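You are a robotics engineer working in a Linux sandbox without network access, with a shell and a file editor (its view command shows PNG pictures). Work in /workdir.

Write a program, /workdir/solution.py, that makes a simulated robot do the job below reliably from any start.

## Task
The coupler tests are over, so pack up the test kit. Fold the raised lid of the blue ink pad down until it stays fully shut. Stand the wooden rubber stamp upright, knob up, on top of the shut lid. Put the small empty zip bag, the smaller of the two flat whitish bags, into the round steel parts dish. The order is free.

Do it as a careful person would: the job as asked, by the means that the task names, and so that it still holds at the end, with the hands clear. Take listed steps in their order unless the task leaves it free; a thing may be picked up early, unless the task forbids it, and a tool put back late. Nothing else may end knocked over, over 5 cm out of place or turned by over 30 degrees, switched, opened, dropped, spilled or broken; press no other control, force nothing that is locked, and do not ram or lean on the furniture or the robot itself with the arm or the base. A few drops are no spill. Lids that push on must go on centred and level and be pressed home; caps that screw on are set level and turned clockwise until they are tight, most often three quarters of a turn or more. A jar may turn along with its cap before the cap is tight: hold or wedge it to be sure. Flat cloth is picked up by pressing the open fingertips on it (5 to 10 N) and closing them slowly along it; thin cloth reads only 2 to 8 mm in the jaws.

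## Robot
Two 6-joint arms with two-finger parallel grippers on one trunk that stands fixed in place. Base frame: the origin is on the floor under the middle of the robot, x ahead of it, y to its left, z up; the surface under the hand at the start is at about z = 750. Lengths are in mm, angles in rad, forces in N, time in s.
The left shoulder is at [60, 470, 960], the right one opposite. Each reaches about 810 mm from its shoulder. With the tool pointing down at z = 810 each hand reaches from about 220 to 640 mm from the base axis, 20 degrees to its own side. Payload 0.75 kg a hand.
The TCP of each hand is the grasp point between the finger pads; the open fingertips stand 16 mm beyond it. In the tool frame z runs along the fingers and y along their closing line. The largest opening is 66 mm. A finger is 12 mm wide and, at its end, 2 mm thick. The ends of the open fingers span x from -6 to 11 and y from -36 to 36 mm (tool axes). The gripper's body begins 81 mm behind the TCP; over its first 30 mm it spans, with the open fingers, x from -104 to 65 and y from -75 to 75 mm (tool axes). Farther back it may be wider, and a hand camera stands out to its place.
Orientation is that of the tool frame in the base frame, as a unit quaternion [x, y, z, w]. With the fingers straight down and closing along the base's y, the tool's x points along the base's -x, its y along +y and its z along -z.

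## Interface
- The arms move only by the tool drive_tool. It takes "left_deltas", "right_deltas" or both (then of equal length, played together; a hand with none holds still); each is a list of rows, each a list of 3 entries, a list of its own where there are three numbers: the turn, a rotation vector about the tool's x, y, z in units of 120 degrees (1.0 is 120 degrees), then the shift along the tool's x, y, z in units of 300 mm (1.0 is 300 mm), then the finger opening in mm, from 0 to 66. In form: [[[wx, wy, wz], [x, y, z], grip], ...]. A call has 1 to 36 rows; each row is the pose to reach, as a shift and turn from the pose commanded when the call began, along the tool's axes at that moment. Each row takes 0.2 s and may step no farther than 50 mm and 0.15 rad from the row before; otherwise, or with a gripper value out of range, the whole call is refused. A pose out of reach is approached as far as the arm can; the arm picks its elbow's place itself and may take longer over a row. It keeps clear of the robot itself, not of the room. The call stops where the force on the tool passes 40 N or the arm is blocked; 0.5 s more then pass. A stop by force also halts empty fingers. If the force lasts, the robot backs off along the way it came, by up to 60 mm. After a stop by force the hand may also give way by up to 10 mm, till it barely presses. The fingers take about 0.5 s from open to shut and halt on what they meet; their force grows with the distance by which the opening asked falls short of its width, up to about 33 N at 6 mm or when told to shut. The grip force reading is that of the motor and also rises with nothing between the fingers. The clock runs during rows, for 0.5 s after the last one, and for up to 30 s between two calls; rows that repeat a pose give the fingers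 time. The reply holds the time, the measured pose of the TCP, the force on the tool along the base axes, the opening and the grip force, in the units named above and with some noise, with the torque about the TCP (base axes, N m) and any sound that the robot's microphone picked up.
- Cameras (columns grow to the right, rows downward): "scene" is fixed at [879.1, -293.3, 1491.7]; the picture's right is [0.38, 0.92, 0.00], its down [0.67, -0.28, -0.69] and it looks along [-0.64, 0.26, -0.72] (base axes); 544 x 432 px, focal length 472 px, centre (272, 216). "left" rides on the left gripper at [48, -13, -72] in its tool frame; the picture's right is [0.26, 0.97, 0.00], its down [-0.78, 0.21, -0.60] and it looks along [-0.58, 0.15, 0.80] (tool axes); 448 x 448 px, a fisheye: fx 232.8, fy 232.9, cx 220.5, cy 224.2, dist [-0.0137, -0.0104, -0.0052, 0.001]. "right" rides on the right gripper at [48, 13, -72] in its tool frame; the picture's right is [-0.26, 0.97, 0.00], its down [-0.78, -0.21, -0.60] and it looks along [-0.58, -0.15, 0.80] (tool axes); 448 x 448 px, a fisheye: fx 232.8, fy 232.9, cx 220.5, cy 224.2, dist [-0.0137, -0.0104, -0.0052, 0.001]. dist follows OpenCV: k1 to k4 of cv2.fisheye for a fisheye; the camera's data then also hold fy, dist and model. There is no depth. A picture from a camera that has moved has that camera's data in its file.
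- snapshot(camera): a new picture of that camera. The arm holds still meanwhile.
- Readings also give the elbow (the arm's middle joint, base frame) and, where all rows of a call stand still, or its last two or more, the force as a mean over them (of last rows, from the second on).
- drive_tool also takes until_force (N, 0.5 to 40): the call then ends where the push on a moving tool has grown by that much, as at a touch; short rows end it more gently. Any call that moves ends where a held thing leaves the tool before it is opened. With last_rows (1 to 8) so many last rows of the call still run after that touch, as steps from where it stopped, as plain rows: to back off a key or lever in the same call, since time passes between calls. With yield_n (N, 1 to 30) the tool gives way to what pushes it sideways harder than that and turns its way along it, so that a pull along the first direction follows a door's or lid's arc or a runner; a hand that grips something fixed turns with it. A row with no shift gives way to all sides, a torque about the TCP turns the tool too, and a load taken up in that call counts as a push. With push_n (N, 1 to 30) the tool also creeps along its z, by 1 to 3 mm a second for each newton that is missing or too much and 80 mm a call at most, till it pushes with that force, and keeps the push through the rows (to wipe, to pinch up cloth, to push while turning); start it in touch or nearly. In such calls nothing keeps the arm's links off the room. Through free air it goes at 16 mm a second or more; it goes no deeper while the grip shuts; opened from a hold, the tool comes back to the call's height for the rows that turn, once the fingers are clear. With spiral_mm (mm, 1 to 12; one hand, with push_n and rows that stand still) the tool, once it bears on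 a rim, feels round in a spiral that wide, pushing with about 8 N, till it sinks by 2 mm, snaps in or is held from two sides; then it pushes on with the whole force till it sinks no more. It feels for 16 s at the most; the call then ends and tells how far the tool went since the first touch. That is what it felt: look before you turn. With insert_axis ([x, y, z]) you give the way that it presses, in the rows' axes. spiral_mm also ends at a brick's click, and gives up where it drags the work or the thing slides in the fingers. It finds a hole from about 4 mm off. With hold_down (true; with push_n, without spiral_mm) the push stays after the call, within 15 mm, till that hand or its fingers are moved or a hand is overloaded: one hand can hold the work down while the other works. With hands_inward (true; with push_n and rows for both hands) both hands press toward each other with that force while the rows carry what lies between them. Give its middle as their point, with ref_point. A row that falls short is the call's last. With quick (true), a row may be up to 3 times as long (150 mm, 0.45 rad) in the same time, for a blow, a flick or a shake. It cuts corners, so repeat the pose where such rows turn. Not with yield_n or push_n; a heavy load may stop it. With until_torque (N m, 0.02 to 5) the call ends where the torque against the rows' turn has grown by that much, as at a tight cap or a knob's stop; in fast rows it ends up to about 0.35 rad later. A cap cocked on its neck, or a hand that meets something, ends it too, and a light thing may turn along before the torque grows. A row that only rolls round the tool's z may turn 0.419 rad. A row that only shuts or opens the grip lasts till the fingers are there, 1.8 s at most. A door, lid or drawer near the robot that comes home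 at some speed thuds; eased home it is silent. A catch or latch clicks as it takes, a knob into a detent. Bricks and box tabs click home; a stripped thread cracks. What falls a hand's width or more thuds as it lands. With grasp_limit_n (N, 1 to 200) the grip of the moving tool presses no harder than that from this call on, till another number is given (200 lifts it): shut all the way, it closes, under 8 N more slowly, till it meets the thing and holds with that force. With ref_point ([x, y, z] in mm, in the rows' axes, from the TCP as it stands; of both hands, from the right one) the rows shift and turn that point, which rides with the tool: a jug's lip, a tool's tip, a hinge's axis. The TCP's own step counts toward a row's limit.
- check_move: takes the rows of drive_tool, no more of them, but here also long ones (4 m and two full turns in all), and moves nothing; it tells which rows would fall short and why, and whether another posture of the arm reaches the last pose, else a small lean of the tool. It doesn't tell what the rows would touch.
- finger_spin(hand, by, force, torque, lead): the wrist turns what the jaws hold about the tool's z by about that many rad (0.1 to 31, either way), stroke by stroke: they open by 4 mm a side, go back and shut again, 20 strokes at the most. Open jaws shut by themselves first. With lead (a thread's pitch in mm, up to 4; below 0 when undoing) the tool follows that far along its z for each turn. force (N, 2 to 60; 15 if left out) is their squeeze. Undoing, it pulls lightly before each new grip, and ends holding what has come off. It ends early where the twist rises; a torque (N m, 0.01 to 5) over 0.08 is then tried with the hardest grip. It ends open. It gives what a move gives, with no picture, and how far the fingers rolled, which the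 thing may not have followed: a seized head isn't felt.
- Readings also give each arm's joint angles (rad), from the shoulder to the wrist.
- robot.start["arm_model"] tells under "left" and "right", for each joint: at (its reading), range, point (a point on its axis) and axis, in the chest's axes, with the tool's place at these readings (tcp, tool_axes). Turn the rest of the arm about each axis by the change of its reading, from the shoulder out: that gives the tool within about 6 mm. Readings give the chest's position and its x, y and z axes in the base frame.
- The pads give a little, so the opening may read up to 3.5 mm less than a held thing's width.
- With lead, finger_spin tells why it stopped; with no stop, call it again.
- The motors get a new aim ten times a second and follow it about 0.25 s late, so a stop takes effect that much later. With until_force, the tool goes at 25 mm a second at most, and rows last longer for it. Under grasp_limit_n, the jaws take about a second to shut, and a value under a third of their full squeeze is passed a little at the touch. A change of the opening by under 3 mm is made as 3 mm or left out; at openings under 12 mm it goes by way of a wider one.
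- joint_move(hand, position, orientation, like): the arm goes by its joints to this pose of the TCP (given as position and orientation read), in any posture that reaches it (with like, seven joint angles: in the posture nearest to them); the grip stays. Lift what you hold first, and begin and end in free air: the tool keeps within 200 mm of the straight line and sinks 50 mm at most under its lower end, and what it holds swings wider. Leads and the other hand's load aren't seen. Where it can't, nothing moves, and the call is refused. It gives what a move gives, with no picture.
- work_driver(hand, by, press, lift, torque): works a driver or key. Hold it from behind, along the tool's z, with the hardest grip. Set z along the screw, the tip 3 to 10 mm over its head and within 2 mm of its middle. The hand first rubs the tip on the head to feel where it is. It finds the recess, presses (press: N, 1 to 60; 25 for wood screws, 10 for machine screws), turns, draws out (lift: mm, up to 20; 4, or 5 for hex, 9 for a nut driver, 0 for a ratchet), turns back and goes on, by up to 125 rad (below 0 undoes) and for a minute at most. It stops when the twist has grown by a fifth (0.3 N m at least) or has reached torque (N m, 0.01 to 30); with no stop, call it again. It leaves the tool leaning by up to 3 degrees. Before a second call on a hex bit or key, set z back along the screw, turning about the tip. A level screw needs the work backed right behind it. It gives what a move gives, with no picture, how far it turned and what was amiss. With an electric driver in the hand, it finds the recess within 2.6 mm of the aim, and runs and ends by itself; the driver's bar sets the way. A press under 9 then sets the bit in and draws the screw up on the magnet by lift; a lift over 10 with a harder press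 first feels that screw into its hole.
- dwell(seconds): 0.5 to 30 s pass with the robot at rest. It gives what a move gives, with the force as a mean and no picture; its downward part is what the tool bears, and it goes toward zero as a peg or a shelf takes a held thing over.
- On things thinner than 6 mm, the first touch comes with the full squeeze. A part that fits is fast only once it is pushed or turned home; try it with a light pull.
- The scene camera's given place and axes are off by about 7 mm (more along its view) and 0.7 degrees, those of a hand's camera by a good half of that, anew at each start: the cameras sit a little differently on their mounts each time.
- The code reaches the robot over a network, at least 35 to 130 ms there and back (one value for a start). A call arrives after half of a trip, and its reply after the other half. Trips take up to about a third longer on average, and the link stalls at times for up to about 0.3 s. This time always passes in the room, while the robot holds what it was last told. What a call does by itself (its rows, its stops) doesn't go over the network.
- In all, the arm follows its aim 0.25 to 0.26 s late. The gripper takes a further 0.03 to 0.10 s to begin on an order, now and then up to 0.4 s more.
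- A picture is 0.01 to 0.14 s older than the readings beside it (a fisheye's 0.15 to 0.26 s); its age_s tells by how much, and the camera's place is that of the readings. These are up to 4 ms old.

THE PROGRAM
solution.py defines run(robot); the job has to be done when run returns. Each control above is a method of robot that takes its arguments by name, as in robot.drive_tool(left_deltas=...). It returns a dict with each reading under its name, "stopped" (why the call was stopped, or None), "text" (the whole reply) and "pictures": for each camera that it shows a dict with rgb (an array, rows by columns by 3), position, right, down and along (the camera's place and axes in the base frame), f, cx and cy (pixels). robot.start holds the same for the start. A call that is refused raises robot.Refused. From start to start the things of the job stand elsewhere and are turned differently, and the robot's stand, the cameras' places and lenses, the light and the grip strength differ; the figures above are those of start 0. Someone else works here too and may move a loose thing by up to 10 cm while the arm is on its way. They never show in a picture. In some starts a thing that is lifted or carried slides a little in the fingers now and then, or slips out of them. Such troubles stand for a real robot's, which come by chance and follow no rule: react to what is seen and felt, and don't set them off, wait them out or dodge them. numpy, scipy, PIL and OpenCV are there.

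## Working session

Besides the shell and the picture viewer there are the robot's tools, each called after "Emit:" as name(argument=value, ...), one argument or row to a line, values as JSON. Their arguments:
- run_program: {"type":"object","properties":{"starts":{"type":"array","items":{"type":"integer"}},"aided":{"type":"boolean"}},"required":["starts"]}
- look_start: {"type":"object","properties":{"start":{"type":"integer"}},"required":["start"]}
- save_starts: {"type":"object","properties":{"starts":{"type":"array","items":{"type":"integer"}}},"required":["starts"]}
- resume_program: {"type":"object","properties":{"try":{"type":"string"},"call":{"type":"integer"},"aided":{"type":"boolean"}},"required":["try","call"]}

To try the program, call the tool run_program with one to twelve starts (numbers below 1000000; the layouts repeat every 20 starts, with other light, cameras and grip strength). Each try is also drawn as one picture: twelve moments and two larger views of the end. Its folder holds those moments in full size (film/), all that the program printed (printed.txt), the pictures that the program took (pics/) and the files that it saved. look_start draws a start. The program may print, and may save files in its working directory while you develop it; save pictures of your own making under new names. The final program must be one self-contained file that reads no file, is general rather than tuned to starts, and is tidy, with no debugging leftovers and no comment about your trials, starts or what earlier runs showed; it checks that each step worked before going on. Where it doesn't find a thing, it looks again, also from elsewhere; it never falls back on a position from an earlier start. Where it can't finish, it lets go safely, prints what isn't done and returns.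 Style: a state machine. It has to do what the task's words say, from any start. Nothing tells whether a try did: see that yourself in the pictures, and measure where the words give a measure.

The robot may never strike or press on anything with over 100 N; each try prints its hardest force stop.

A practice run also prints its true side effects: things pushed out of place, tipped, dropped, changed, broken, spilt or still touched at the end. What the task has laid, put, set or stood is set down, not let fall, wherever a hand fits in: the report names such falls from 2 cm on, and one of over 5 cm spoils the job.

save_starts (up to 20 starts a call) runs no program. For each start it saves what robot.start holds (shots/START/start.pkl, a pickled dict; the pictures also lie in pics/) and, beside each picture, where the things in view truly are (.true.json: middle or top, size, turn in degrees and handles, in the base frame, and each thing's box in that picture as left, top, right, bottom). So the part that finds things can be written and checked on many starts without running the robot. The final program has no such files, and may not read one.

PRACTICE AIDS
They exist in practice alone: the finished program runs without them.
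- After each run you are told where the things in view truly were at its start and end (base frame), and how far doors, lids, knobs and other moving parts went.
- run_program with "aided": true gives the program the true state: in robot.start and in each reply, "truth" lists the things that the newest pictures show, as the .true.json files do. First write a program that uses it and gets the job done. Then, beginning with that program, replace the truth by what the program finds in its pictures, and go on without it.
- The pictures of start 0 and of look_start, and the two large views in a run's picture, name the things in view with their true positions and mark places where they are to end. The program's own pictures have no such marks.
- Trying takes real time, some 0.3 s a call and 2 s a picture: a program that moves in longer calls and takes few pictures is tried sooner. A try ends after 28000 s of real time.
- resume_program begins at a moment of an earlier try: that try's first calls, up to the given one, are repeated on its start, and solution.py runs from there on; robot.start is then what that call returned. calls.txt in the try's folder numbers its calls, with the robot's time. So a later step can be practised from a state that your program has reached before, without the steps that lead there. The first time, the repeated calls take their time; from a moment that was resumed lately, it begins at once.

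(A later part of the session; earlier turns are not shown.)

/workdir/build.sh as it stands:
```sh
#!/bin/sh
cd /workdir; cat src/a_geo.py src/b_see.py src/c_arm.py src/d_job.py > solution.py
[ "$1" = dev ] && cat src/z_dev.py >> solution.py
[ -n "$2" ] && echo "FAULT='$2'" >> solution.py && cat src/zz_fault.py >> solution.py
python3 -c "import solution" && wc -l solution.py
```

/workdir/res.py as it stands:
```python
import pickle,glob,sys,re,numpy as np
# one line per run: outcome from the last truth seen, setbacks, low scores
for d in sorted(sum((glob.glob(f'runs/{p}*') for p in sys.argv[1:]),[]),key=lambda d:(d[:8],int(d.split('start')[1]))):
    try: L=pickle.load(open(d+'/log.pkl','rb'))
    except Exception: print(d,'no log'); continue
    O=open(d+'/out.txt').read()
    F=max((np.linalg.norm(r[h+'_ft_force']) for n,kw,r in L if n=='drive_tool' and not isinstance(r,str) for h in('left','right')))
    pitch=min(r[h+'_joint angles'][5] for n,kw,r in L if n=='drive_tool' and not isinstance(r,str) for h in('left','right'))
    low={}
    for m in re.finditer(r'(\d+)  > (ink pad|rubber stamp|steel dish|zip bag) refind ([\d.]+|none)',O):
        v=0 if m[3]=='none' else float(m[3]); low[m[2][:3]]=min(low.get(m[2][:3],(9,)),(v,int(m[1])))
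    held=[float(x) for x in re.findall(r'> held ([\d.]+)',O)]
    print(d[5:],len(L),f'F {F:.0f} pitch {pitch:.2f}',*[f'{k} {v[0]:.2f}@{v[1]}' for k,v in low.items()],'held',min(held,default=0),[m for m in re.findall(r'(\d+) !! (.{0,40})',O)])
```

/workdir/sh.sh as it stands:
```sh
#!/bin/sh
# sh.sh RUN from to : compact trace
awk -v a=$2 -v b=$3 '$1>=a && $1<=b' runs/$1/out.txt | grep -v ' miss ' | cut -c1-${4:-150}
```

```bash
cd /workdir; for r in 014 016 017 018 019 020; do echo == $r; ls runs/${r}_start28 | tr '\n' ' '; cat runs/${r}_start28/printed.txt | head -8| cut -c1-200; diff <(cat runs/${r}_start28/solution.py) <(cat runs/016_start28/solution.py) | wc -l; done; ./sh.sh 016_start28 1 12 | cut -c1-160; head -12 runs/016_start28/calls.txt; grep -n "import time\|time.sleep\|dwell" runs/0*_start28/solution.py
```

```text
== 014
calls.txt film film.png log.pkl out.txt pics printed.txt solution.py tiles.pkl reach_lid: the ink pad is not in sight
reach_lid: the ink pad has moved
reach_bag: the zip bag is not in sight
Done.
292
== 016
calls.txt film film.png log.pkl out.txt pics printed.txt solution.py tiles.pkl reach_lid: the ink pad is not in sight
reach_lid: the ink pad has moved
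Done.
0
== 017
calls.txt film film.png log.pkl out.txt pics printed.txt solution.py tiles.pkl Traceback (most recent call last):
  File "<frozen runpy>", line 203, in _run_module_as_main
  File "<frozen runpy>", line 88, in _run_code
  File "solution.py", line 1455, in run
    try: _run(REC)
         ~~~~^^^^^
0
== 018
calls.txt film film.png pics printed.txt solution.py start 24.5 [234.7, 256.4, 858.4] [9.3, -9.9, -5.1] [295.0, 181.0, 757.0] 42.0 0 110.5
scene None None None [295.0, 181.0, 757.0] 42.0 0 110.5
row 25.4 [235.0, 254.7, 856.8] [5.4, -5.4, 0.7] [295.0, 181.0, 757.0] 42.0 0 110.5
scene None None None [295.0, 181.0, 757.0] 42.0 0 110.5
row 26.4 [235.4, 252.2, 854.1] [2.0, 0.3, 7.5] [295.0, 181.0, 757.0] 42.0 0 110.5
scene None None None [295.0, 181.0, 757.0] 42.0 0 110.5
row 27.3 [234.3, 251.9, 847.0] [2.1, -0.9, 7.0] [295.0, 181.0, 757.0] 42.0 0 110.5
scene None None None [295.0, 181.0, 757.0] 42.0 0 110.5
1485
== 019
calls.txt film film.png printed.txt solution.py 1475
== 020
calls.txt film film.png pics printed.txt solution.py 1475
1     r 16 [ 280.1 -469.4  999.6] gap 65.9 F [11.8  0.6  5.5]
2     l 32 [271.1 206.5 919.2] gap 65.9 F [  9.1 -11.8  -1.3]
3  > ink pad refind 0.81 [295.7 181.1 750. ] [ 39.5   0.    0.  109.9] err [-1.8  3.4  0.7]
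4     l 6 [234.8 256.4 858.4] gap 0.0 F [  8.5 -10.1  -4.6]
5  > ink pad refind 0.89 [293.4 177.4 750. ] [ 39.    0.    0.  108.4] err [-0.1 -0.4 -1. ]
6     l 10 [233.9 251.2 813.4] gap 0.0 F [ 1.5 -1.1  6.9]
7  > ink pad search none
7  > ink pad refind none
7 !! the ink pad is not in sight
7 == recover left
7 == get_clear left
8     l 10 [232.7 251.3 912. ] gap 0.0 F [ 1.1 -1.1 -9.8]
8 == choose left
8 == search left
8 == reach_lid left
9     l 8 [270.3 205.8 919.8] gap 65.9 F [-8.1  9.6 -1.9]
10  > ink pad search 0.94 [294.9 107.  750. ] [ 20.6   0.    0.  110.1] err [ 0.4  0.6 -0.4]
10  > ink pad refind 0.94 [294.9 107.  750. ] [ 20.6   0.    0.  110.1] err [ 0.4  0.6 -0.4]
10 !! the ink pad has moved
10 == recover left
10 == get_clear left
10 == choose left
10 == search left
10 == reach_lid left
11     l 36 [279.2 156.5 920.5] gap 65.9 F [-6.6 12.7 -1.3]
12     l 13 [282.7 141.2 919.6] gap 65.9 F [-6.7 12.3 -1.5]
1 10.3 s drive_tool
2 17.3 s drive_tool
3 17.4 s snapshot
4 24.4 s drive_tool
5 24.5 s snapshot
6 27.2 s drive_tool
7 27.3 s snapshot
8 31.1 s drive_tool
9 33.3 s drive_tool
10 33.4 s snapshot
11 42.1 s drive_tool
12 45.3 s drive_tool
runs/019_start28/solution.py:2:    robot.dwell(seconds=0.5)
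runs/020_start28/solution.py:2:    robot.dwell(seconds=0.5)
```

```bash
cd /workdir; ./build.sh dev
```

```text
1520 solution.py
```

Emit:
run_program(
  starts=[67,68,69,70,71,72,73,74,75,76,77,78],
  aided=true,
)

```text
start 67: the program ran to its end; ended at 188 s after 113 calls; force stops 0; side effects: none; picture: runs/031_start67/film.png
truly, at the start (base frame, mm): ink pad lid middle [367.0, 90.0, 790.0], turned to 110.5 degrees (shut 0.0, open 178.0); rubber stamp middle [267.0, -60.0, 788.0], turned -166.0 degrees; ink pad middle [336.0, 136.0, 757.0], turned -146.0 degrees; zip bag middle [613.0, -102.0, 754.0], its own corners [[586.0, -79.0, 753.0], [594.0, -131.0, 754.0], [639.0, -124.0, 754.0], [632.0, -73.0, 753.0]], 100% lying open; dish top [322.0, -231.0, 764.0], turned -111.0 degrees; tweezers middle [503.0, 234.0, 757.0], turned -58.0 degrees; tweezers leg middle [505.0, 239.0, 757.0], turned to -0.0 degrees (shut 0.0, open 5.0); scratched height gauge middle [545.0, 19.0, 759.0], turned 180.0 degrees; coupler box middle [583.0, 54.0, 754.0], turned -132.0 degrees; grey height gauge middle [586.0, 26.0, 760.0], turned -53.0 degrees; black height gauge middle [529.0, -39.0, 763.0], turned -154.0 degrees; blister pack middle [643.0, 119.0, 756.0], turned -96.0 degrees; steel parts dish middle [322.0, -231.0, 771.0], turned -111.0 degrees; studded height gauge middle [566.0, -16.0, 759.0], turned -82.0 degrees; brown height gauge middle [620.0, 29.0, 761.0], turned 0.0 degrees; closed coupler box middle [634.0, 50.0, 756.0], turned -95.0 degrees
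truly, at the end (base frame, mm): ink pad lid middle [336.0, 136.0, 766.0], turned to -0.0 degrees (shut 0.0, open 178.0); rubber stamp middle [335.0, 135.0, 806.0], turned -150.0 degrees; ink pad middle [336.0, 136.0, 757.0], turned -146.0 degrees; zip bag middle [315.0, -229.0, 770.0], its own corners [[293.0, -211.0, 767.0], [304.0, -258.0, 766.0], [337.0, -234.0, 764.0], [332.0, -207.0, 773.0]], 69% lying open; dish top [322.0, -231.0, 764.0], turned -111.0 degrees; model shunter middle [510.0, -535.0, 794.0], turned -90.0 degrees; sprue offcut middle [308.0, -234.0, 765.0], turned -76.0 degrees; steel parts dish middle [322.0, -231.0, 771.0], turned -111.0 degrees; tweezers middle [503.0, 234.0, 757.0], turned -58.0 degrees; speed knob middle [621.0, -562.0, 818.0], turned to 0.0 degrees (shut 0.0, open 270.0); open wagon middle [510.0, -720.0, 785.0], turned -90.0 degrees; tweezers leg middle [505.0, 239.0, 757.0], turned to -0.0 degrees (shut 0.0, open 5.0); direction slider middle [601.0, -640.0, 815.0], slid to 18.0 (shut 0.0, open 18.0); cross screwdriver middle [620.0, 410.0, 765.0], turned -4.0 degrees; leaflet bag middle [580.0, -270.0, 753.0], its own corners [[541.0, -229.0, 753.0], [536.0, -306.0, 753.0], [619.0, -312.0, 753.0], [624.0, -234.0, 753.0]], 100% lying open; art brush middle [630.0, 480.0, 755.0], turned 7.0 degrees
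truly, parts that move: ink pad lid turns from 0 (shut) to 178 (open) degrees: 110.5 at the start, -0 to 110.5 on the way, -0 at the end; tweezers leg turns from 0 (shut) to 5 (open) degrees: -0 at the start, -0 to -0 on the way, -0 at the end; speed knob turns from 0 (shut) to 270 (open) degrees: 0 at the start, 0 to 0 on the way, 0 at the end; keyboard second alt key slides from 0 (shut) to 4 (open) mm: -0 at the start, -0 to -0 on the way, -0 at the end; keyboard fn key slides from 0 (shut) to 4 (open) mm: -0 at the start, -0 to -0 on the way, -0 at the end; keyboard menu key slides from 0 (shut) to 4 (open) mm: -0 at the start, -0 to -0 on the way, -0 at the end; model shunter axle turns from 0 (shut) to 360 (open) degrees: 0 at the start, 0 to 0 on the way, 0 at the end; direction slider slides from 0 (shut) to 18 (open) mm: 18 at the start, 18 to 18 on the way, 18 at the end
Done.

start 68: the program ran to its end; ended at 223 s after 119 calls; force stops 0; side effects: ink pad was pushed out of place; picture: runs/031_start68/film.png
truly, at the start (base frame, mm): ink pad lid middle [258.0, 222.0, 790.0], turned to 110.5 degrees (shut 0.0, open 178.0); rubber stamp middle [309.0, -108.0, 788.0], turned -66.0 degrees; ink pad middle [295.0, 181.0, 757.0], turned 42.0 degrees; zip bag middle [613.0, -152.0, 754.0], its own corners [[586.0, -129.0, 753.0], [594.0, -181.0, 754.0], [639.0, -174.0, 754.0], [632.0, -123.0, 753.0]], 100% lying open; dish top [299.0, -399.0, 764.0], turned 73.0 degrees; tweezers middle [503.0, 184.0, 757.0], turned -58.0 degrees; tweezers leg middle [505.0, 189.0, 757.0], turned to -0.0 degrees (shut 0.0, open 5.0); black height gauge middle [529.0, -89.0, 763.0], turned -154.0 degrees; scratched height gauge middle [545.0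, -31.0, 759.0], turned 180.0 degrees; studded height gauge middle [566.0, -66.0, 759.0], turned -82.0 degrees; cross screwdriver middle [620.0, 360.0, 765.0], turned -4.0 degrees; steel parts dish middle [299.0, -399.0, 771.0], turned 73.0 degrees; grey height gauge middle [586.0, -24.0, 760.0], turned -53.0 degrees; coupler box middle [583.0, 4.0, 754.0], turned -132.0 degrees; blister pack middle [643.0, 69.0, 756.0], turned -96.0 degrees; brown height gauge middle [620.0, -21.0, 761.0], turned 0.0 degrees
truly, at the end (base frame, mm): ink pad lid middle [293.0, 109.0, 766.0], turned to -0.0 degrees (shut 0.0, open 178.0); rubber stamp middle [292.0, 108.0, 806.0], turned -54.0 degrees; ink pad middle [293.0, 109.0, 757.0], turned 22.0 degrees; zip bag middle [296.0, -394.0, 771.0], its own corners [[280.0, -376.0, 765.0], [275.0, -415.0, 774.0], [314.0, -409.0, 764.0], [316.0, -373.0, 773.0]], 59% lying open; dish top [299.0, -399.0, 764.0], turned 73.0 degrees; steel parts dish middle [299.0, -399.0, 771.0], turned 73.0 degrees; model shunter middle [510.0, -585.0, 794.0], turned -90.0 degrees; speed knob middle [621.0, -612.0, 818.0], turned to 0.0 degrees (shut 0.0, open 270.0); tweezers middle [503.0, 184.0, 757.0], turned -58.0 degrees; cross screwdriver middle [620.0, 360.0, 765.0], turned -4.0 degrees; leaflet bag middle [580.0, -320.0, 753.0], its own corners [[540.0, -279.0, 753.0], [536.0, -356.0, 753.0], [619.0, -362.0, 753.0], [624.0, -284.0, 753.0]], 100% lying open; tweezers leg middle [505.0, 189.0, 757.0], turned to -0.0 degrees (shut 0.0, open 5.0); art brush middle [630.0, 430.0, 755.0], turned 7.0 degrees
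truly, parts that move: ink pad lid turns from 0 (shut) to 178 (open) degrees: 110.5 at the start, -0 to 112.2 on the way, -0 at the end; tweezers leg turns from 0 (shut) to 5 (open) degrees: -0 at the start, -0 to -0 on the way, -0 at the end; keyboard forward arrow key slides from 0 (shut) to 4 (open) mm: -0 at the start, -0 to -0 on the way, -0 at the end; keyboard down arrow key slides from 0 (shut) to 4 (open) mm: -0 at the start, -0 to -0 on the way, -0 at the end; open wagon axle turns from 0 (shut) to 360 (open) degrees: -0 at the start, -0 to -0 on the way, -0 at the end; direction slider slides from 0 (shut) to 18 (open) mm: 18 at the start, 18 to 18 on the way, 18 at the end; model shunter axle turns from 0 (shut) to 360 (open) degrees: 0 at the start, 0 to 0 on the way, 0 at the end; speed knob turns from 0 (shut) to 270 (open) degrees: 0 at the start, 0 to 0 on the way, 0 at the end
reach_lid: the ink pad is not in sight
reach_lid: the ink pad has moved
Done.

start 69: the program ran to its end; ended at 181 s after 107 calls; force stops 0; side effects: none; picture: runs/031_start69/film.png
truly, at the start (base frame, mm): ink pad lid middle [257.0, -166.0, 790.0], turned to 110.5 degrees (shut 0.0, open 178.0); rubber stamp middle [334.0, -5.0, 788.0], turned -75.0 degrees; ink pad middle [247.0, -112.0, 757.0], turned -170.0 degrees; zip bag middle [613.0, -202.0, 754.0], its own corners [[586.0, -179.0, 753.0], [594.0, -231.0, 754.0], [639.0, -224.0, 754.0], [632.0, -172.0, 753.0]], 100% lying open; dish top [271.0, -295.0, 764.0], turned -87.0 degrees; sprue offcut middle [259.0, -304.0, 765.0], turned -52.0 degrees; sprue offcut middle [283.0, -284.0, 765.0], turned -67.0 degrees; steel parts dish middle [271.0, -295.0, 771.0], turned -87.0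 degrees; tweezers middle [503.0, 134.0, 757.0], turned -58.0 degrees; tweezers leg middle [505.0, 139.0, 757.0], turned to -0.0 degrees (shut 0.0, open 5.0); scratched height gauge middle [545.0, -81.0, 759.0], turned 180.0 degrees; leaflet bag middle [580.0, -370.0, 753.0], its own corners [[541.0, -328.0, 753.0], [536.0, -406.0, 753.0], [619.0, -412.0, 753.0], [624.0, -334.0, 753.0]], 100% lying open; model shunter middle [510.0, -635.0, 794.0], turned -90.0 degrees; black height gauge middle [529.0, -138.0, 763.0], turned -154.0 degrees; coupler box middle [583.0, -46.0, 754.0], turned -132.0 degrees; grey height gauge middle [586.0, -74.0, 760.0], turned -53.0 degrees
truly, at the end (base frame, mm): ink pad lid middle [250.0, -109.0, 766.0], turned to -0.0 degrees (shut 0.0, open 178.0); rubber stamp middle [249.0, -109.0, 806.0], turned -71.0 degrees; ink pad middle [250.0, -109.0, 757.0], turned -171.0 degrees; zip bag middle [268.0, -296.0, 770.0], its own corners [[245.0, -285.0, 767.0], [259.0, -324.0, 769.0], [293.0, -299.0, 764.0], [279.0, -271.0, 766.0]], 63% lying open; dish top [271.0, -295.0, 764.0], turned -87.0 degrees; sprue offcut middle [259.0, -304.0, 765.0], turned -52.0 degrees; steel parts dish middle [271.0, -295.0, 771.0], turned -87.0 degrees; sprue offcut middle [282.0, -284.0, 765.0], turned -67.0 degrees; model shunter middle [510.0, -635.0, 794.0], turned -90.0 degrees; scale tare button middle [474.0, 710.0, 769.0], slid to -0.0 (shut 0.0, open 2.0); leaflet bag middle [580.0, -370.0, 753.0], its own corners [[541.0, -328.0, 753.0], [536.0, -406.0, 753.0], [619.0, -412.0, 753.0], [624.0, -334.0, 753.0]], 100% lying open; test card middle [300.0, 800.0, 750.0], turned -84.0 degrees; speed knob middle [621.0, -662.0, 818.0], turned to 0.0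 degrees (shut 0.0, open 270.0); cross screwdriver middle [620.0, 310.0, 765.0], turned -4.0 degrees; art brush middle [630.0, 380.0, 755.0], turned 7.0 degrees
truly, parts that move: ink pad lid turns from 0 (shut) to 178 (open) degrees: 110.5 at the start, -0 to 110.5 on the way, -0 at the end; tweezers leg turns from 0 (shut) to 5 (open) degrees: -0 at the start, -0 to -0 on the way, -0 at the end; scale tare button slides from 0 (shut) to 2 (open) mm: -0 at the start, -0 to -0 on the way, -0 at the end; speed knob turns from 0 (shut) to 270 (open) degrees: 0 at the start, 0 to 0 on the way, 0 at the end; keyboard forward arrow key slides from 0 (shut) to 4 (open) mm: -0 at the start, -0 to -0 on the way, -0 at the end; keyboard down arrow key slides from 0 (shut) to 4 (open) mm: -0 at the start, -0 to -0 on the way, -0 at the end; keyboard fn key slides from 0 (shut) to 4 (open) mm: -0 at the start, -0 to -0 on the way, -0 at the end; keyboard menu key slides from 0 (shut) to 4 (open) mm: -0 at the start, -0 to -0 on the way, -0 at the end
Done.

start 70: the program ran to its end; ended at 214 s after 120 calls; force stops 0; side effects: none; picture: runs/031_start70/film.png
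truly, at the start (base frame, mm): ink pad lid middle [385.0, 66.0, 790.0], turned to 110.5 degrees (shut 0.0, open 178.0); rubber stamp middle [403.0, -176.0, 788.0], turned 167.0 degrees; ink pad middle [350.0, 109.0, 757.0], turned -141.0 degrees; zip bag middle [613.0, -202.0, 754.0], its own corners [[586.0, -179.0, 753.0], [594.0, -231.0, 754.0], [639.0, -224.0, 754.0], [632.0, -173.0, 753.0]], 100% lying open; dish top [299.0, -397.0, 764.0], turned 24.0 degrees; black height gauge middle [529.0, -139.0, 763.0], turned -154.0 degrees; sprue offcut middle [285.0, -390.0, 765.0], turned 44.0 degrees; steel parts dish middle [299.0, -397.0, 771.0], turned 24.0 degrees; sprue offcut middle [311.0, -405.0, 765.0], turned 59.0 degrees; studded height gauge middle [566.0, -116.0, 759.0], turned -82.0 degrees; scratched height gauge middle [545.0, -81.0, 759.0], turned 180.0 degrees; tweezers middle [503.0, 134.0, 757.0], turned -58.0 degrees; grey height gauge middle [586.0, -74.0, 760.0], turned -53.0 degrees; tweezers leg middle [505.0, 139.0, 757.0], turned to -0.0 degrees (shut 0.0, open 5.0); leaflet bag middle [580.0, -370.0, 753.0], its own corners [[540.0, -329.0, 753.0], [536.0, -406.0, 753.0], [619.0, -412.0, 753.0], [624.0, -334.0, 753.0]], 100% lying open; brown height gauge middle [620.0, -71.0, 761.0], turned 0.0 degrees
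truly, at the end (base frame, mm): ink pad lid middle [279.0, 140.0, 766.0], turned to -0.0 degrees (shut 0.0, open 178.0); rubber stamp middle [282.0, 141.0, 806.0], turned -164.0 degrees; ink pad middle [279.0, 140.0, 757.0], turned -127.0 degrees; zip bag middle [295.0, -396.0, 771.0], its own corners [[282.0, -374.0, 766.0], [272.0, -418.0, 769.0], [314.0, -411.0, 764.0], [317.0, -379.0, 771.0]], 64% lying open; dish top [299.0, -397.0, 764.0], turned 24.0 degrees; steel parts dish middle [299.0, -397.0, 771.0], turned 24.0 degrees; small screwdriver middle [540.0, 455.0, 754.0], turned 28.0 degrees; model shunter middle [510.0, -635.0, 794.0], turned -90.0 degrees; leaflet bag middle [580.0, -370.0, 753.0], its own corners [[540.0, -329.0, 753.0], [536.0, -406.0, 753.0], [619.0, -412.0, 753.0], [624.0, -334.0, 753.0]], 100% lying open; speed knob middle [621.0, -662.0, 818.0], turned to 0.0 degrees (shut 0.0, open 270.0); cross screwdriver middle [620.0, 310.0, 765.0], turned -4.0 degrees; art brush middle [630.0, 380.0, 755.0], turned 7.0 degrees
truly, parts that move: ink pad lid turns from 0 (shut) to 178 (open) degrees: 110.5 at the start, -0 to 111.2 on the way, -0 at the end; tweezers leg turns from 0 (shut) to 5 (open) degrees: -0 at the start, -0 to -0 on the way, -0 at the end; speed knob turns from 0 (shut) to 270 (open) degrees: 0 at the start, 0 to 0 on the way, 0 at the end; keyboard down arrow key slides from 0 (shut) to 4 (open) mm: -0 at the start, -0 to -0 on the way, -0 at the end; model shunter axle turns from 0 (shut) to 360 (open) degrees: 0 at the start, 0 to 0 on the way, 0 at the end; keyboard forward arrow key slides from 0 (shut) to 4 (open) mm: -0 at the start, -0 to -0 on the way, -0 at the end
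reach_lid: the ink pad is not in sight
reach_lid: the ink pad has moved
Done.

start 71: the program ran to its end; ended at 190 s after 114 calls; force stops 0; side effects: none; picture: runs/031_start71/film.png
truly, at the start (base frame, mm): ink pad lid middle [338.0, 148.0, 790.0], turned to 110.5 degrees (shut 0.0, open 178.0); rubber stamp middle [327.0, -197.0, 788.0], turned -109.0 degrees; ink pad middle [344.0, 93.0, 757.0], turned 6.0 degrees; zip bag middle [663.0, -252.0, 754.0], its own corners [[636.0, -229.0, 753.0], [644.0, -281.0, 754.0], [689.0, -274.0, 754.0], [682.0, -223.0, 753.0]], 100% lying open; dish top [345.0, -467.0, 764.0], turned 136.0 degrees; black height gauge middle [579.0, -189.0, 763.0], turned -154.0 degrees; sprue offcut middle [348.0, -453.0, 765.0], turned 171.0 degrees; steel parts dish middle [345.0, -467.0, 771.0], turned 136.0 degrees; tweezers middle [553.0, 84.0, 757.0], turned -58.0 degrees; scratched height gauge middle [595.0, -131.0, 759.0], turned 180.0 degrees; tweezers leg middle [555.0, 89.0, 757.0], turned to -0.0 degrees (shut 0.0, open 5.0); studded height gauge middle [616.0, -166.0, 759.0], turned -82.0 degrees; grey height gauge middle [636.0, -124.0, 760.0], turned -53.0 degrees; brown height gauge middle [670.0, -121.0, 761.0], turned 0.0 degrees; coupler sprue middle [682.0, -156.0, 756.0], turned -65.0 degrees; leaflet bag middle [630.0, -420.0, 753.0], its own corners [[590.0, -379.0, 753.0], [586.0, -456.0, 753.0], [669.0, -462.0, 753.0], [674.0, -384.0, 753.0]], 100% lying open
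truly, at the end (base frame, mm): ink pad lid middle [345.0, 92.0, 766.0], turned to -0.0 degrees (shut 0.0, open 178.0); rubber stamp middle [345.0, 93.0, 806.0], turned -89.0 degrees; ink pad middle [345.0, 92.0, 757.0], turned 6.0 degrees; zip bag middle [340.0, -466.0, 771.0], its own corners [[330.0, -441.0, 768.0], [315.0, -482.0, 766.0], [357.0, -485.0, 766.0], [365.0, -452.0, 772.0]], 69% lying open; dish top [345.0, -467.0, 764.0], turned 136.0 degrees; steel parts dish middle [345.0, -467.0, 771.0], turned 136.0 degrees; test card middle [350.0, 750.0, 750.0], turned -84.0 degrees; small screwdriver middle [590.0, 405.0, 754.0], turned 28.0 degrees; model shunter middle [560.0, -685.0, 794.0], turned -90.0 degrees; leaflet bag middle [630.0, -420.0, 753.0], its own corners [[590.0, -379.0, 753.0], [586.0, -456.0, 753.0], [669.0, -462.0, 753.0], [674.0, -384.0, 753.0]], 100% lying open
truly, parts that move: ink pad lid turns from 0 (shut) to 178 (open) degrees: 110.5 at the start, -0 to 110.5 on the way, -0 at the end; tweezers leg turns from 0 (shut) to 5 (open) degrees: -0 at the start, -0 to -0 on the way, -0 at the end; keyboard menu key slides from 0 (shut) to 4 (open) mm: -0 at the start, -0 to -0 on the way, -0 at the end; open wagon axle turns from 0 (shut) to 360 (open) degrees: -0 at the start, -0 to -0 on the way, -0 at the end; keyboard forward arrow key slides from 0 (shut) to 4 (open) mm: -0 at the start, -0 to -0 on the way, -0 at the end; keyboard down arrow key slides from 0 (shut) to 4 (open) mm: -0 at the start, -0 to -0 on the way, -0 at the end
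Done.

start 72: the program ran to its end; ended at 221 s after 123 calls; force stops 0; side effects: none; picture: runs/031_start72/film.png
truly, at the start (base frame, mm): ink pad lid middle [323.0, 67.0, 790.0], turned to 110.5 degrees (shut 0.0, open 178.0); rubber stamp middle [399.0, -16.0, 788.0], turned 45.0 degrees; ink pad middle [269.0, 56.0, 757.0], turned -78.0 degrees; zip bag middle [613.0, -102.0, 754.0], its own corners [[586.0, -79.0, 753.0], [594.0, -131.0, 754.0], [639.0, -124.0, 754.0], [632.0, -73.0, 753.0]], 100% lying open; dish top [340.0, -270.0, 764.0], turned -156.0 degrees; sprue offcut middle [328.0, -262.0, 765.0], turned -121.0 degrees; steel parts dish middle [340.0, -270.0, 771.0], turned -156.0 degrees; sprue offcut middle [354.0, -277.0, 765.0], turned -136.0 degrees; tweezers middle [503.0, 234.0, 757.0], turned -58.0 degrees; tweezers leg middle [505.0, 239.0, 757.0], turned to -0.0 degrees (shut 0.0, open 5.0); scratched height gauge middle [545.0, 19.0, 759.0], turned 180.0 degrees; black height gauge middle [529.0, -39.0, 763.0], turned -154.0 degrees; coupler box middle [583.0, 54.0, 754.0], turned -132.0 degrees; studded height gauge middle [566.0, -16.0, 759.0], turned -82.0 degrees; grey height gauge middle [586.0, 26.0, 760.0], turned -53.0 degrees; brown height gauge middle [620.0, 29.0, 761.0], turned 0.0 degrees
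truly, at the end (base frame, mm): ink pad lid middle [237.0, 23.0, 766.0], turned to -0.0 degrees (shut 0.0, open 178.0); rubber stamp middle [238.0, 22.0, 806.0], turned 62.0 degrees; ink pad middle [237.0, 23.0, 757.0], turned -63.0 degrees; zip bag middle [344.0, -268.0, 773.0], its own corners [[322.0, -268.0, 768.0], [334.0, -291.0, 785.0], [361.0, -280.0, 768.0], [355.0, -241.0, 772.0]], 48% lying open; dish top [340.0, -270.0, 764.0], turned -156.0 degrees; steel parts dish middle [340.0, -270.0, 771.0], turned -156.0 degrees; model shunter middle [510.0, -535.0, 794.0], turned -90.0 degrees; sprue offcut middle [328.0, -262.0, 765.0], turned -121.0 degrees; tweezers middle [503.0, 234.0, 757.0], turned -58.0 degrees; speed knob middle [621.0, -562.0, 818.0], turned to 0.0 degrees (shut 0.0, open 270.0); tweezers leg middle [505.0, 239.0, 757.0], turned to -0.0 degrees (shut 0.0, open 5.0); open wagon middle [510.0, -720.0, 785.0], turned -90.0 degrees; direction slider middle [601.0, -640.0, 815.0], slid to 18.0 (shut 0.0, open 18.0); cross screwdriver middle [620.0, 410.0, 765.0], turned -4.0 degrees; leaflet bag middle [580.0, -270.0, 753.0], its own corners [[541.0, -229.0, 753.0], [536.0, -306.0, 753.0], [619.0, -312.0, 753.0], [624.0, -234.0, 753.0]], 100% lying open
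truly, parts that move: ink pad lid turns from 0 (shut) to 178 (open) degrees: 110.5 at the start, -0 to 112.2 on the way, -0 at the end; tweezers leg turns from 0 (shut) to 5 (open) degrees: -0 at the start, -0 to -0 on the way, -0 at the end; speed knob turns from 0 (shut) to 270 (open) degrees: 0 at the start, 0 to 0 on the way, 0 at the end; keyboard second alt key slides from 0 (shut) to 4 (open) mm: -0 at the start, -0 to -0 on the way, -0 at the end; keyboard fn key slides from 0 (shut) to 4 (open) mm: -0 at the start, -0 to -0 on the way, -0 at the end; keyboard menu key slides from 0 (shut) to 4 (open) mm: -0 at the start, -0 to -0 on the way, -0 at the end; model shunter axle turns from 0 (shut) to 360 (open) degrees: 0 at the start, 0 to 0 on the way, 0 at the end; model shunter axle turns from 0 (shut) to 360 (open) degrees: 0 at the start, 0 to 0 on the way, 0 at the end
fold_lid: the ink pad has moved
Done.

start 73: the program ran to its end; ended at 212 s after 119 calls; force stops 0; side effects: none; picture: runs/031_start73/film.png
truly, at the start (base frame, mm): ink pad lid middle [319.0, 158.0, 790.0], turned to 110.5 degrees (shut 0.0, open 178.0); rubber stamp middle [397.0, -80.0, 788.0], turned 149.0 degrees; ink pad middle [294.0, 109.0, 757.0], turned -27.0 degrees; zip bag middle [663.0, -152.0, 754.0], its own corners [[636.0, -129.0, 753.0], [644.0, -181.0, 754.0], [689.0, -174.0, 754.0], [682.0, -122.0, 753.0]], 100% lying open; dish top [369.0, -242.0, 764.0], turned -117.0 degrees; tweezers middle [553.0, 184.0, 757.0], turned -58.0 degrees; tweezers leg middle [555.0, 189.0, 757.0], turned to -0.0 degrees (shut 0.0, open 5.0); steel parts dish middle [369.0, -242.0, 771.0], turned -117.0 degrees; scratched height gauge middle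 [595.0, -31.0, 759.0], turned 180.0 degrees; cross screwdriver middle [670.0, 360.0, 765.0], turned -4.0 degrees; black height gauge middle [579.0, -88.0, 763.0], turned -154.0 degrees; blister pack middle [693.0, 69.0, 756.0], turned -96.0 degrees; grey height gauge middle [636.0, -24.0, 760.0], turned -53.0 degrees; small screwdriver middle [590.0, 505.0, 754.0], turned 28.0 degrees; pencil middle [710.0, 325.0, 754.0], turned 1.0 degrees; studded height gauge middle [616.0, -66.0, 759.0], turned -82.0 degrees
truly, at the end (base frame, mm): ink pad lid middle [307.0, 47.0, 766.0], turned to -0.0 degrees (shut 0.0, open 178.0); rubber stamp middle [307.0, 48.0, 806.0], turned 164.0 degrees; ink pad middle [307.0, 47.0, 757.0], turned -15.0 degrees; zip bag middle [372.0, -243.0, 770.0], its own corners [[359.0, -225.0, 764.0], [358.0, -269.0, 765.0], [396.0, -252.0, 764.0], [386.0, -219.0, 777.0]], 61% lying open; dish top [369.0, -242.0, 764.0], turned -117.0 degrees; steel parts dish middle [369.0, -242.0, 771.0], turned -117.0 degrees; model shunter middle [560.0, -585.0, 794.0], turned -90.0 degrees; tweezers middle [553.0, 184.0, 757.0], turned -58.0 degrees
truly, parts that move: ink pad lid turns from 0 (shut) to 178 (open) degrees: 110.5 at the start, -0 to 112.4 on the way, -0 at the end; tweezers leg turns from 0 (shut) to 5 (open) degrees: -0 at the start, -0 to -0 on the way, -0 at the end; model shunter axle turns from 0 (shut) to 360 (open) degrees: 0 at the start, 0 to 0 on the way, 0 at the end
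reach_lid: the ink pad is not in sight
reach_lid: the ink pad has moved
Done.

start 74: the program ran to its end; ended at 181 s after 109 calls; force stops 0; side effects: none; picture: runs/031_start74/film.png
truly, at the start (base frame, mm): ink pad lid middle [270.0, 21.0, 790.0], turned to 110.5 degrees (shut 0.0, open 178.0); rubber stamp middle [377.0, -58.0, 788.0], turned -30.0 degrees; ink pad middle [289.0, 73.0, 757.0], turned 160.0 degrees; zip bag middle [613.0, -102.0, 754.0], its own corners [[586.0, -79.0, 753.0], [594.0, -131.0, 754.0], [639.0, -124.0, 754.0], [632.0, -73.0, 753.0]], 100% lying open; dish top [285.0, -202.0, 764.0], turned 58.0 degrees; tweezers middle [503.0, 234.0, 757.0], turned -58.0 degrees; tweezers leg middle [505.0, 239.0, 757.0], turned to -0.0 degrees (shut 0.0, open 5.0); whisker coupler middle [565.0, 41.0, 760.0], turned 95.0 degrees; scratched height gauge middle [545.0, 19.0, 759.0], turned 180.0 degrees; plastic coupler middle [570.0, 54.0, 757.0], turned -100.0 degrees; whisker coupler middle [568.0, 24.0, 755.0], turned 114.0 degrees; coupler box middle [583.0, 54.0, 754.0], turned -132.0 degrees; black height gauge middle [529.0, -39.0, 763.0], turned -154.0 degrees; grey height gauge middle [586.0, 26.0, 760.0], turned -53.0 degrees; studded height gauge middle [566.0, -16.0, 759.0], turned -82.0 degrees; steel parts dish middle [285.0, -202.0, 771.0], turned 58.0 degrees
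truly, at the end (base frame, mm): ink pad lid middle [289.0, 73.0, 766.0], turned to -0.0 degrees (shut 0.0, open 178.0); rubber stamp middle [290.0, 74.0, 806.0], turned -16.0 degrees; ink pad middle [289.0, 73.0, 757.0], turned 160.0 degrees; zip bag middle [281.0, -201.0, 772.0], its own corners [[261.0, -190.0, 766.0], [273.0, -228.0, 783.0], [300.0, -208.0, 764.0], [291.0, -176.0, 776.0]], 52% lying open; dish top [285.0, -202.0, 764.0], turned 58.0 degrees; model shunter middle [510.0, -535.0, 794.0], turned -90.0 degrees; sprue offcut middle [269.0, -204.0, 765.0], turned 78.0 degrees; sprue offcut middle [300.0, -202.0, 765.0], turned 95.0 degrees; steel parts dish middle [285.0, -202.0, 771.0], turned 58.0 degrees; tweezers middle [503.0, 234.0, 757.0], turned -58.0 degrees; speed knob middle [621.0, -562.0, 818.0], turned to 0.0 degrees (shut 0.0, open 270.0); open wagon middle [510.0, -720.0, 785.0], turned -90.0 degrees; tweezers leg middle [505.0, 239.0, 757.0], turned to -0.0 degrees (shut 0.0, open 5.0); direction slider middle [601.0, -640.0, 815.0], slid to 18.0 (shut 0.0, open 18.0); cross screwdriver middle [620.0, 410.0, 765.0], turned -4.0 degrees; leaflet bag middle [580.0, -270.0, 753.0], its own corners [[541.0, -229.0, 753.0], [536.0, -306.0, 753.0], [619.0, -312.0, 753.0], [624.0, -234.0, 753.0]], 100% lying open
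truly, parts that move: ink pad lid turns from 0 (shut) to 178 (open) degrees: 110.5 at the start, -0 to 110.5 on the way, -0 at the end; tweezers leg turns from 0 (shut) to 5 (open) degrees: -0 at the start, -0 to -0 on the way, -0 at the end; speed knob turns from 0 (shut) to 270 (open) degrees: 0 at the start, 0 to 0 on the way, 0 at the end; keyboard second alt key slides from 0 (shut) to 4 (open) mm: -0 at the start, -0 to -0 on the way, -0 at the end; direction slider slides from 0 (shut) to 18 (open) mm: 18 at the start, 18 to 18 on the way, 18 at the end
Done.

start 75: the program ran to its end; ended at 178 s after 107 calls; force stops 0; side effects: none; picture: runs/031_start75/film.png
truly, at the start (base frame, mm): ink pad lid middle [270.0, 29.0, 790.0], turned to 110.5 degrees (shut 0.0, open 178.0); rubber stamp middle [262.0, -6.0, 788.0], turned 88.0 degrees; ink pad middle [273.0, 84.0, 757.0], turned 177.0 degrees; zip bag middle [563.0, -152.0, 754.0], its own corners [[536.0, -129.0, 753.0], [544.0, -181.0, 754.0], [589.0, -174.0, 754.0], [582.0, -123.0, 753.0]], 100% lying open; dish top [272.0, -278.0, 764.0], turned -167.0 degrees; tweezers middle [453.0, 184.0, 757.0], turned -58.0 degrees; tweezers leg middle [455.0, 189.0, 757.0], turned to -0.0 degrees (shut 0.0, open 5.0); sprue offcut middle [261.0, -268.0, 765.0], turned -132.0 degrees; scratched height gauge middle [495.0, -31.0, 759.0], turned 180.0 degrees; steel parts dish middle [272.0, -278.0, 771.0], turned -167.0 degrees; sprue offcut middle [284.0, -287.0, 765.0], turned -147.0 degrees; grey height gauge middle [536.0, -24.0, 760.0], turned -53.0 degrees; black height gauge middle [479.0, -89.0, 763.0], turned -154.0 degrees; studded height gauge middle [516.0, -66.0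, 759.0], turned -82.0 degrees; blister pack middle [593.0, 69.0, 756.0], turned -96.0 degrees; brown height gauge middle [570.0, -21.0, 761.0], turned 0.0 degrees
truly, at the end (base frame, mm): ink pad lid middle [273.0, 84.0, 766.0], turned to -0.0 degrees (shut 0.0, open 178.0); rubber stamp middle [273.0, 86.0, 806.0], turned 94.0 degrees; ink pad middle [273.0, 84.0, 757.0], turned 177.0 degrees; zip bag middle [271.0, -278.0, 774.0], its own corners [[250.0, -268.0, 766.0], [268.0, -307.0, 783.0], [292.0, -277.0, 764.0], [276.0, -254.0, 782.0]], 54% lying open; dish top [272.0, -278.0, 764.0], turned -167.0 degrees; model shunter middle [460.0, -585.0, 794.0], turned -90.0 degrees; sprue offcut middle [285.0, -288.0, 765.0], turned -147.0 degrees; steel parts dish middle [272.0, -278.0, 771.0], turned -167.0 degrees; sprue offcut middle [261.0, -268.0, 765.0], turned -132.0 degrees; small screwdriver middle [490.0, 505.0, 754.0], turned 28.0 degrees; speed knob middle [571.0, -612.0, 818.0], turned to 0.0 degrees (shut 0.0, open 270.0); leaflet bag middle [530.0, -320.0, 753.0], its own corners [[490.0, -279.0, 753.0], [486.0, -356.0, 753.0], [569.0, -362.0, 753.0], [574.0, -284.0, 753.0]], 100% lying open; cross screwdriver middle [570.0, 360.0, 765.0], turned -4.0 degrees; tweezers middle [453.0, 184.0, 757.0], turned -58.0 degrees; art brush middle [580.0, 430.0, 755.0], turned 7.0 degrees; tweezers leg middle [455.0, 189.0, 757.0], turned to -0.0 degrees (shut 0.0, open 5.0)
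truly, parts that move: ink pad lid turns from 0 (shut) to 178 (open) degrees: 110.5 at the start, -0 to 110.5 on the way, -0 at the end; tweezers leg turns from 0 (shut) to 5 (open) degrees: -0 at the start, -0 to -0 on the way, -0 at the end; speed knob turns from 0 (shut) to 270 (open) degrees: 0 at the start, 0 to 0 on the way, 0 at the end; keyboard second alt key slides from 0 (shut) to 4 (open) mm: -0 at the start, -0 to -0 on the way, -0 at the end; keyboard fn key slides from 0 (shut) to 4 (open) mm: -0 at the start, -0 to -0 on the way, -0 at the end; keyboard space key slides from 0 (shut) to 4 (open) mm: -0 at the start, -0 to -0 on the way, -0 at the end
Done.

start 76: the program ran to its end; ended at 204 s after 115 calls; force stops 0; side effects: none; picture: runs/031_start76/film.png
truly, at the start (base frame, mm): ink pad lid middle [381.0, 50.0, 790.0], turned to 110.5 degrees (shut 0.0, open 178.0); rubber stamp middle [358.0, -90.0, 788.0], turned -101.0 degrees; ink pad middle [360.0, 101.0, 757.0], turned -158.0 degrees; zip bag middle [663.0, -152.0, 754.0], its own corners [[636.0, -129.0, 753.0], [644.0, -181.0, 754.0], [689.0, -174.0, 754.0], [682.0, -123.0, 753.0]], 100% lying open; dish top [305.0, -301.0, 764.0], turned -18.0 degrees; sprue offcut middle [299.0, -287.0, 765.0], turned 2.0 degrees; steel parts dish middle [305.0, -301.0, 771.0], turned -18.0 degrees; sprue offcut middle [309.0, -315.0, 765.0], turned 17.0 degrees; black height gauge middle [579.0, -89.0, 763.0], turned -154.0 degrees; studded height gauge middle [616.0, -66.0, 759.0], turned -82.0 degrees; scratched height gauge middle [595.0, -31.0, 759.0], turned 180.0 degrees; tweezers middle [553.0, 184.0, 757.0], turned -58.0 degrees; tweezers leg middle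 [555.0, 189.0, 757.0], turned to -0.0 degrees (shut 0.0, open 5.0); grey height gauge middle [636.0, -24.0, 760.0], turned -53.0 degrees; leaflet bag middle [630.0, -320.0, 753.0], its own corners [[590.0, -279.0, 753.0], [586.0, -356.0, 753.0], [669.0, -362.0, 753.0], [674.0, -284.0, 753.0]], 100% lying open; brown height gauge middle [670.0, -21.0, 761.0], turned 0.0 degrees
truly, at the end (base frame, mm): ink pad lid middle [362.0, 102.0, 766.0], turned to -0.0 degrees (shut 0.0, open 178.0); rubber stamp middle [364.0, 105.0, 806.0], turned -91.0 degrees; ink pad middle [362.0, 102.0, 757.0], turned -158.0 degrees; zip bag middle [305.0, -301.0, 770.0], its own corners [[286.0, -286.0, 764.0], [294.0, -330.0, 768.0], [329.0, -311.0, 767.0], [317.0, -276.0, 769.0]], 66% lying open; dish top [305.0, -301.0, 764.0], turned -18.0 degrees; sprue offcut middle [309.0, -316.0, 765.0], turned 14.0 degrees; steel parts dish middle [305.0, -301.0, 771.0], turned -18.0 degrees; sprue offcut middle [297.0, -284.0, 765.0], turned 9.0 degrees; model shunter middle [560.0, -585.0, 794.0], turned -90.0 degrees; small screwdriver middle [590.0, 505.0, 754.0], turned 28.0 degrees
truly, parts that move: ink pad lid turns from 0 (shut) to 178 (open) degrees: 110.5 at the start, -0 to 110.5 on the way, -0 at the end; tweezers leg turns from 0 (shut) to 5 (open) degrees: -0 at the start, -0 to -0 on the way, -0 at the end; model shunter axle turns from 0 (shut) to 360 (open) degrees: 0 at the start, 0 to 0 on the way, 0 at the end; model shunter axle turns from 0 (shut) to 360 (open) degrees: 0 at the start, 0 to 0 on the way, 0 at the end
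Done.

start 77: the program ran to its end; ended at 204 s after 110 calls; force stops 0; side effects: none; picture: runs/031_start77/film.png
truly, at the start (base frame, mm): ink pad lid middle [379.0, 48.0, 790.0], turned to 110.5 degrees (shut 0.0, open 178.0); rubber stamp middle [433.0, -118.0, 788.0], turned -68.0 degrees; ink pad middle [434.0, 52.0, 757.0], turned 94.0 degrees; zip bag middle [663.0, -152.0, 754.0], its own corners [[636.0, -129.0, 753.0], [644.0, -181.0, 754.0], [689.0, -174.0, 754.0], [682.0, -122.0, 753.0]], 100% lying open; dish top [311.0, -325.0, 764.0], turned -31.0 degrees; sprue offcut middle [309.0, -310.0, 765.0], turned -11.0 degrees; steel parts dish middle [311.0, -325.0, 771.0], turned -31.0 degrees; tweezers middle [553.0, 184.0, 757.0], turned -58.0 degrees; tweezers leg middle [555.0, 189.0, 757.0], turned to -0.0 degrees (shut 0.0, open 5.0); black height gauge middle [579.0, -88.0, 763.0], turned -154.0 degrees; scratched height gauge middle [595.0, -31.0, 759.0], turned 180.0 degrees; leaflet bag middle [630.0, -320.0, 753.0], its own corners [[591.0, -278.0, 753.0], [586.0, -356.0, 753.0], [669.0, -362.0, 753.0], [674.0, -284.0, 753.0]], 100% lying open; studded height gauge middle [616.0, -66.0, 759.0], turned -82.0 degrees; grey height gauge middle [636.0, -24.0, 760.0], turned -53.0 degrees; trip pin coupler middle [661.0, -69.0, 756.0], turned -153.0 degrees; brown height gauge middle [670.0, -20.0, 761.0], turned 0.0 degrees
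truly, at the end (base frame, mm): ink pad lid middle [435.0, 52.0, 766.0], turned to -0.0 degrees (shut 0.0, open 178.0); rubber stamp middle [436.0, 53.0, 806.0], turned -58.0 degrees; ink pad middle [435.0, 52.0, 757.0], turned 93.0 degrees; zip bag middle [313.0, -322.0, 770.0], its own corners [[297.0, -305.0, 764.0], [301.0, -350.0, 769.0], [336.0, -330.0, 764.0], [328.0, -300.0, 770.0]], 62% lying open; dish top [311.0, -325.0, 764.0], turned -31.0 degrees; sprue offcut middle [312.0, -339.0, 765.0], turned 4.0 degrees; steel parts dish middle [311.0, -325.0, 771.0], turned -31.0 degrees; sprue offcut middle [308.0, -306.0, 765.0], turned -7.0 degrees; model shunter middle [560.0, -585.0, 794.0], turned -90.0 degrees; tweezers middle [553.0, 184.0, 757.0], turned -58.0 degrees
truly, parts that move: ink pad lid turns from 0 (shut) to 178 (open) degrees: 110.5 at the start, -0 to 110.5 on the way, -0 at the end; tweezers leg turns from 0 (shut) to 5 (open) degrees: -0 at the start, -0 to -0 on the way, -0 at the end; keyboard second alt key slides from 0 (shut) to 4 (open) mm: -0 at the start, -0 to -0 on the way, -0 at the end; model shunter axle turns from 0 (shut) to 360 (open) degrees: 0 at the start, 0 to 0 on the way, 0 at the end; model shunter axle turns from 0 (shut) to 360 (open) degrees: 0 at the start, 0 to 0 on the way, 0 at the end; model shunter axle turns from 0 (shut) to 360 (open) degrees: 0 at the start, 0 to 0 on the way, 0 at the end
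Done.

start 78: the program ran to its end; ended at 191 s after 107 calls; force stops 0; side effects: none; picture: runs/031_start78/film.png
truly, at the start (base frame, mm): ink pad lid middle [302.0, 159.0, 790.0], turned to 110.5 degrees (shut 0.0, open 178.0); rubber stamp middle [289.0, -55.0, 788.0], turned -60.0 degrees; ink pad middle [274.0, 111.0, 757.0], turned -30.0 degrees; zip bag middle [613.0, -102.0, 754.0], its own corners [[586.0, -79.0, 753.0], [594.0, -131.0, 754.0], [639.0, -124.0, 754.0], [632.0, -73.0, 753.0]], 100% lying open; dish top [283.0, -328.0, 764.0], turned 16.0 degrees; black height gauge middle [529.0, -39.0, 763.0], turned -154.0 degrees; sprue offcut middle [270.0, -319.0, 765.0], turned 36.0 degrees; steel parts dish middle [283.0, -328.0, 771.0], turned 16.0 degrees; sprue offcut middle [294.0, -337.0, 765.0], turned 51.0 degrees; studded height gauge middle [566.0, -16.0, 759.0], turned -82.0 degrees; leaflet bag middle [580.0, -270.0, 753.0], its own corners [[541.0, -229.0, 753.0], [536.0, -306.0, 753.0], [619.0, -312.0, 753.0], [624.0, -234.0, 753.0]], 100% lying open; scratched height gauge middle [545.0, 19.0, 759.0], turned 180.0 degrees; grey height gauge middle [586.0, 26.0, 760.0], turned -53.0 degrees; coupler box middle [583.0, 54.0, 754.0], turned -132.0 degrees; tweezers middle [503.0, 234.0, 757.0], turned -58.0 degrees; brown height gauge middle [620.0, 29.0, 761.0], turned 0.0 degrees
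truly, at the end (base frame, mm): ink pad lid middle [275.0, 109.0, 766.0], turned to -0.0 degrees (shut 0.0, open 178.0); rubber stamp middle [275.0, 109.0, 806.0], turned -51.0 degrees; ink pad middle [275.0, 109.0, 757.0], turned -30.0 degrees; zip bag middle [276.0, -326.0, 772.0], its own corners [[260.0, -307.0, 766.0], [256.0, -350.0, 778.0], [294.0, -335.0, 765.0], [291.0, -303.0, 779.0]], 59% lying open; dish top [283.0, -328.0, 764.0], turned 16.0 degrees; sprue offcut middle [296.0, -337.0, 765.0], turned 49.0 degrees; steel parts dish middle [283.0, -328.0, 771.0], turned 16.0 degrees; sprue offcut middle [270.0, -319.0, 765.0], turned 40.0 degrees; model shunter middle [510.0, -535.0, 794.0], turned -90.0 degrees; tweezers middle [503.0, 234.0, 757.0], turned -58.0 degrees; speed knob middle [621.0, -562.0, 818.0], turned to 0.0 degrees (shut 0.0, open 270.0); tweezers leg middle [505.0, 239.0, 757.0], turned to -0.0 degrees (shut 0.0, open 5.0); open wagon middle [510.0, -720.0, 785.0], turned -90.0 degrees; cross screwdriver middle [620.0, 410.0, 765.0], turned -4.0 degrees; direction slider middle [601.0, -640.0, 815.0], slid to 18.0 (shut 0.0, open 18.0); leaflet bag middle [580.0, -270.0, 753.0], its own corners [[541.0, -229.0, 753.0], [536.0, -306.0, 753.0], [619.0, -312.0, 753.0], [624.0, -234.0, 753.0]], 100% lying open
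truly, parts that move: ink pad lid turns from 0 (shut) to 178 (open) degrees: 110.5 at the start, -0 to 110.5 on the way, -0 at the end; tweezers leg turns from 0 (shut) to 5 (open) degrees: -0 at the start, -0 to -0 on the way, -0 at the end; speed knob turns from 0 (shut) to 270 (open) degrees: 0 at the start, 0 to 0 on the way, 0 at the end; keyboard second alt key slides from 0 (shut) to 4 (open) mm: -0 at the start, -0 to -0 on the way, -0 at the end; keyboard fn key slides from 0 (shut) to 4 (open) mm: -0 at the start, -0 to -0 on the way, -0 at the end; keyboard menu key slides from 0 (shut) to 4 (open) mm: -0 at the start, -0 to -0 on the way, -0 at the end; keyboard space key slides from 0 (shut) to 4 (open) mm: -0 at the start, -0 to -0 on the way, -0 at the end; model shunter axle turns from 0 (shut) to 360 (open) degrees: 0 at the start, 0 to 0 on the way, 0 at the end
Done.
```

```bash
cd /workdir; python3 res.py 031
```

```text
031_start67 114 F 36 pitch 0.63 ink 0.70@68 rub 0.72@3 zip 0.57@72 ste 0.72@102 held 0.86 []
031_start68 120 F 30 pitch 0.37 ink 0.00@7 rub 0.86@59 zip 0.71@87 ste 0.82@108 held 0.87 [('7', 'the ink pad is not in sight'), ('10', 'the ink pad has moved')]
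031_start69 108 F 28 pitch 0.58 ink 0.81@5 rub 0.84@45 zip 0.67@76 ste 0.69@103 held 0.93 []
031_start70 121 F 35 pitch 0.33 ink 0.00@8 rub 0.87@119 zip 0.70@88 ste 0.73@109 held 0.96 [('8', 'the ink pad is not in sight'), ('11', 'the ink pad has moved')]
031_start71 115 F 33 pitch 0.32 ink 0.87@17 rub 0.85@49 zip 0.55@79 ste 0.77@103 held 0.9 []
031_start72 124 F 34 pitch 0.67 ink 0.77@31 rub 0.00@16 zip 0.67@91 ste 0.81@118 held 0.95 [('13', 'the ink pad has moved')]
031_start73 120 F 35 pitch 0.58 ink 0.00@7 rub 0.00@12 zip 0.67@86 ste 0.76@108 held 0.92 [('7', 'the ink pad is not in sight'), ('10', 'the ink pad has moved')]
031_start74 110 F 31 pitch 0.65 ink 0.71@65 rub 0.79@43 zip 0.73@73 ste 0.74@98 held 0.93 []
031_start75 108 F 32 pitch 0.63 ink 0.85@17 rub 0.00@3 zip 0.63@74 ste 0.64@96 held 0.97 []
031_start76 116 F 32 pitch 0.36 ink 0.75@18 rub 0.75@46 zip 0.68@81 ste 0.62@104 held 0.88 []
031_start77 111 F 34 pitch 0.37 ink 0.78@17 rub 0.78@3 zip 0.68@81 ste 0.84@99 held 0.85 []
031_start78 108 F 29 pitch 0.59 ink 0.72@17 rub 0.00@3 zip 0.66@73 ste 0.71@96 held 0.85 []
```

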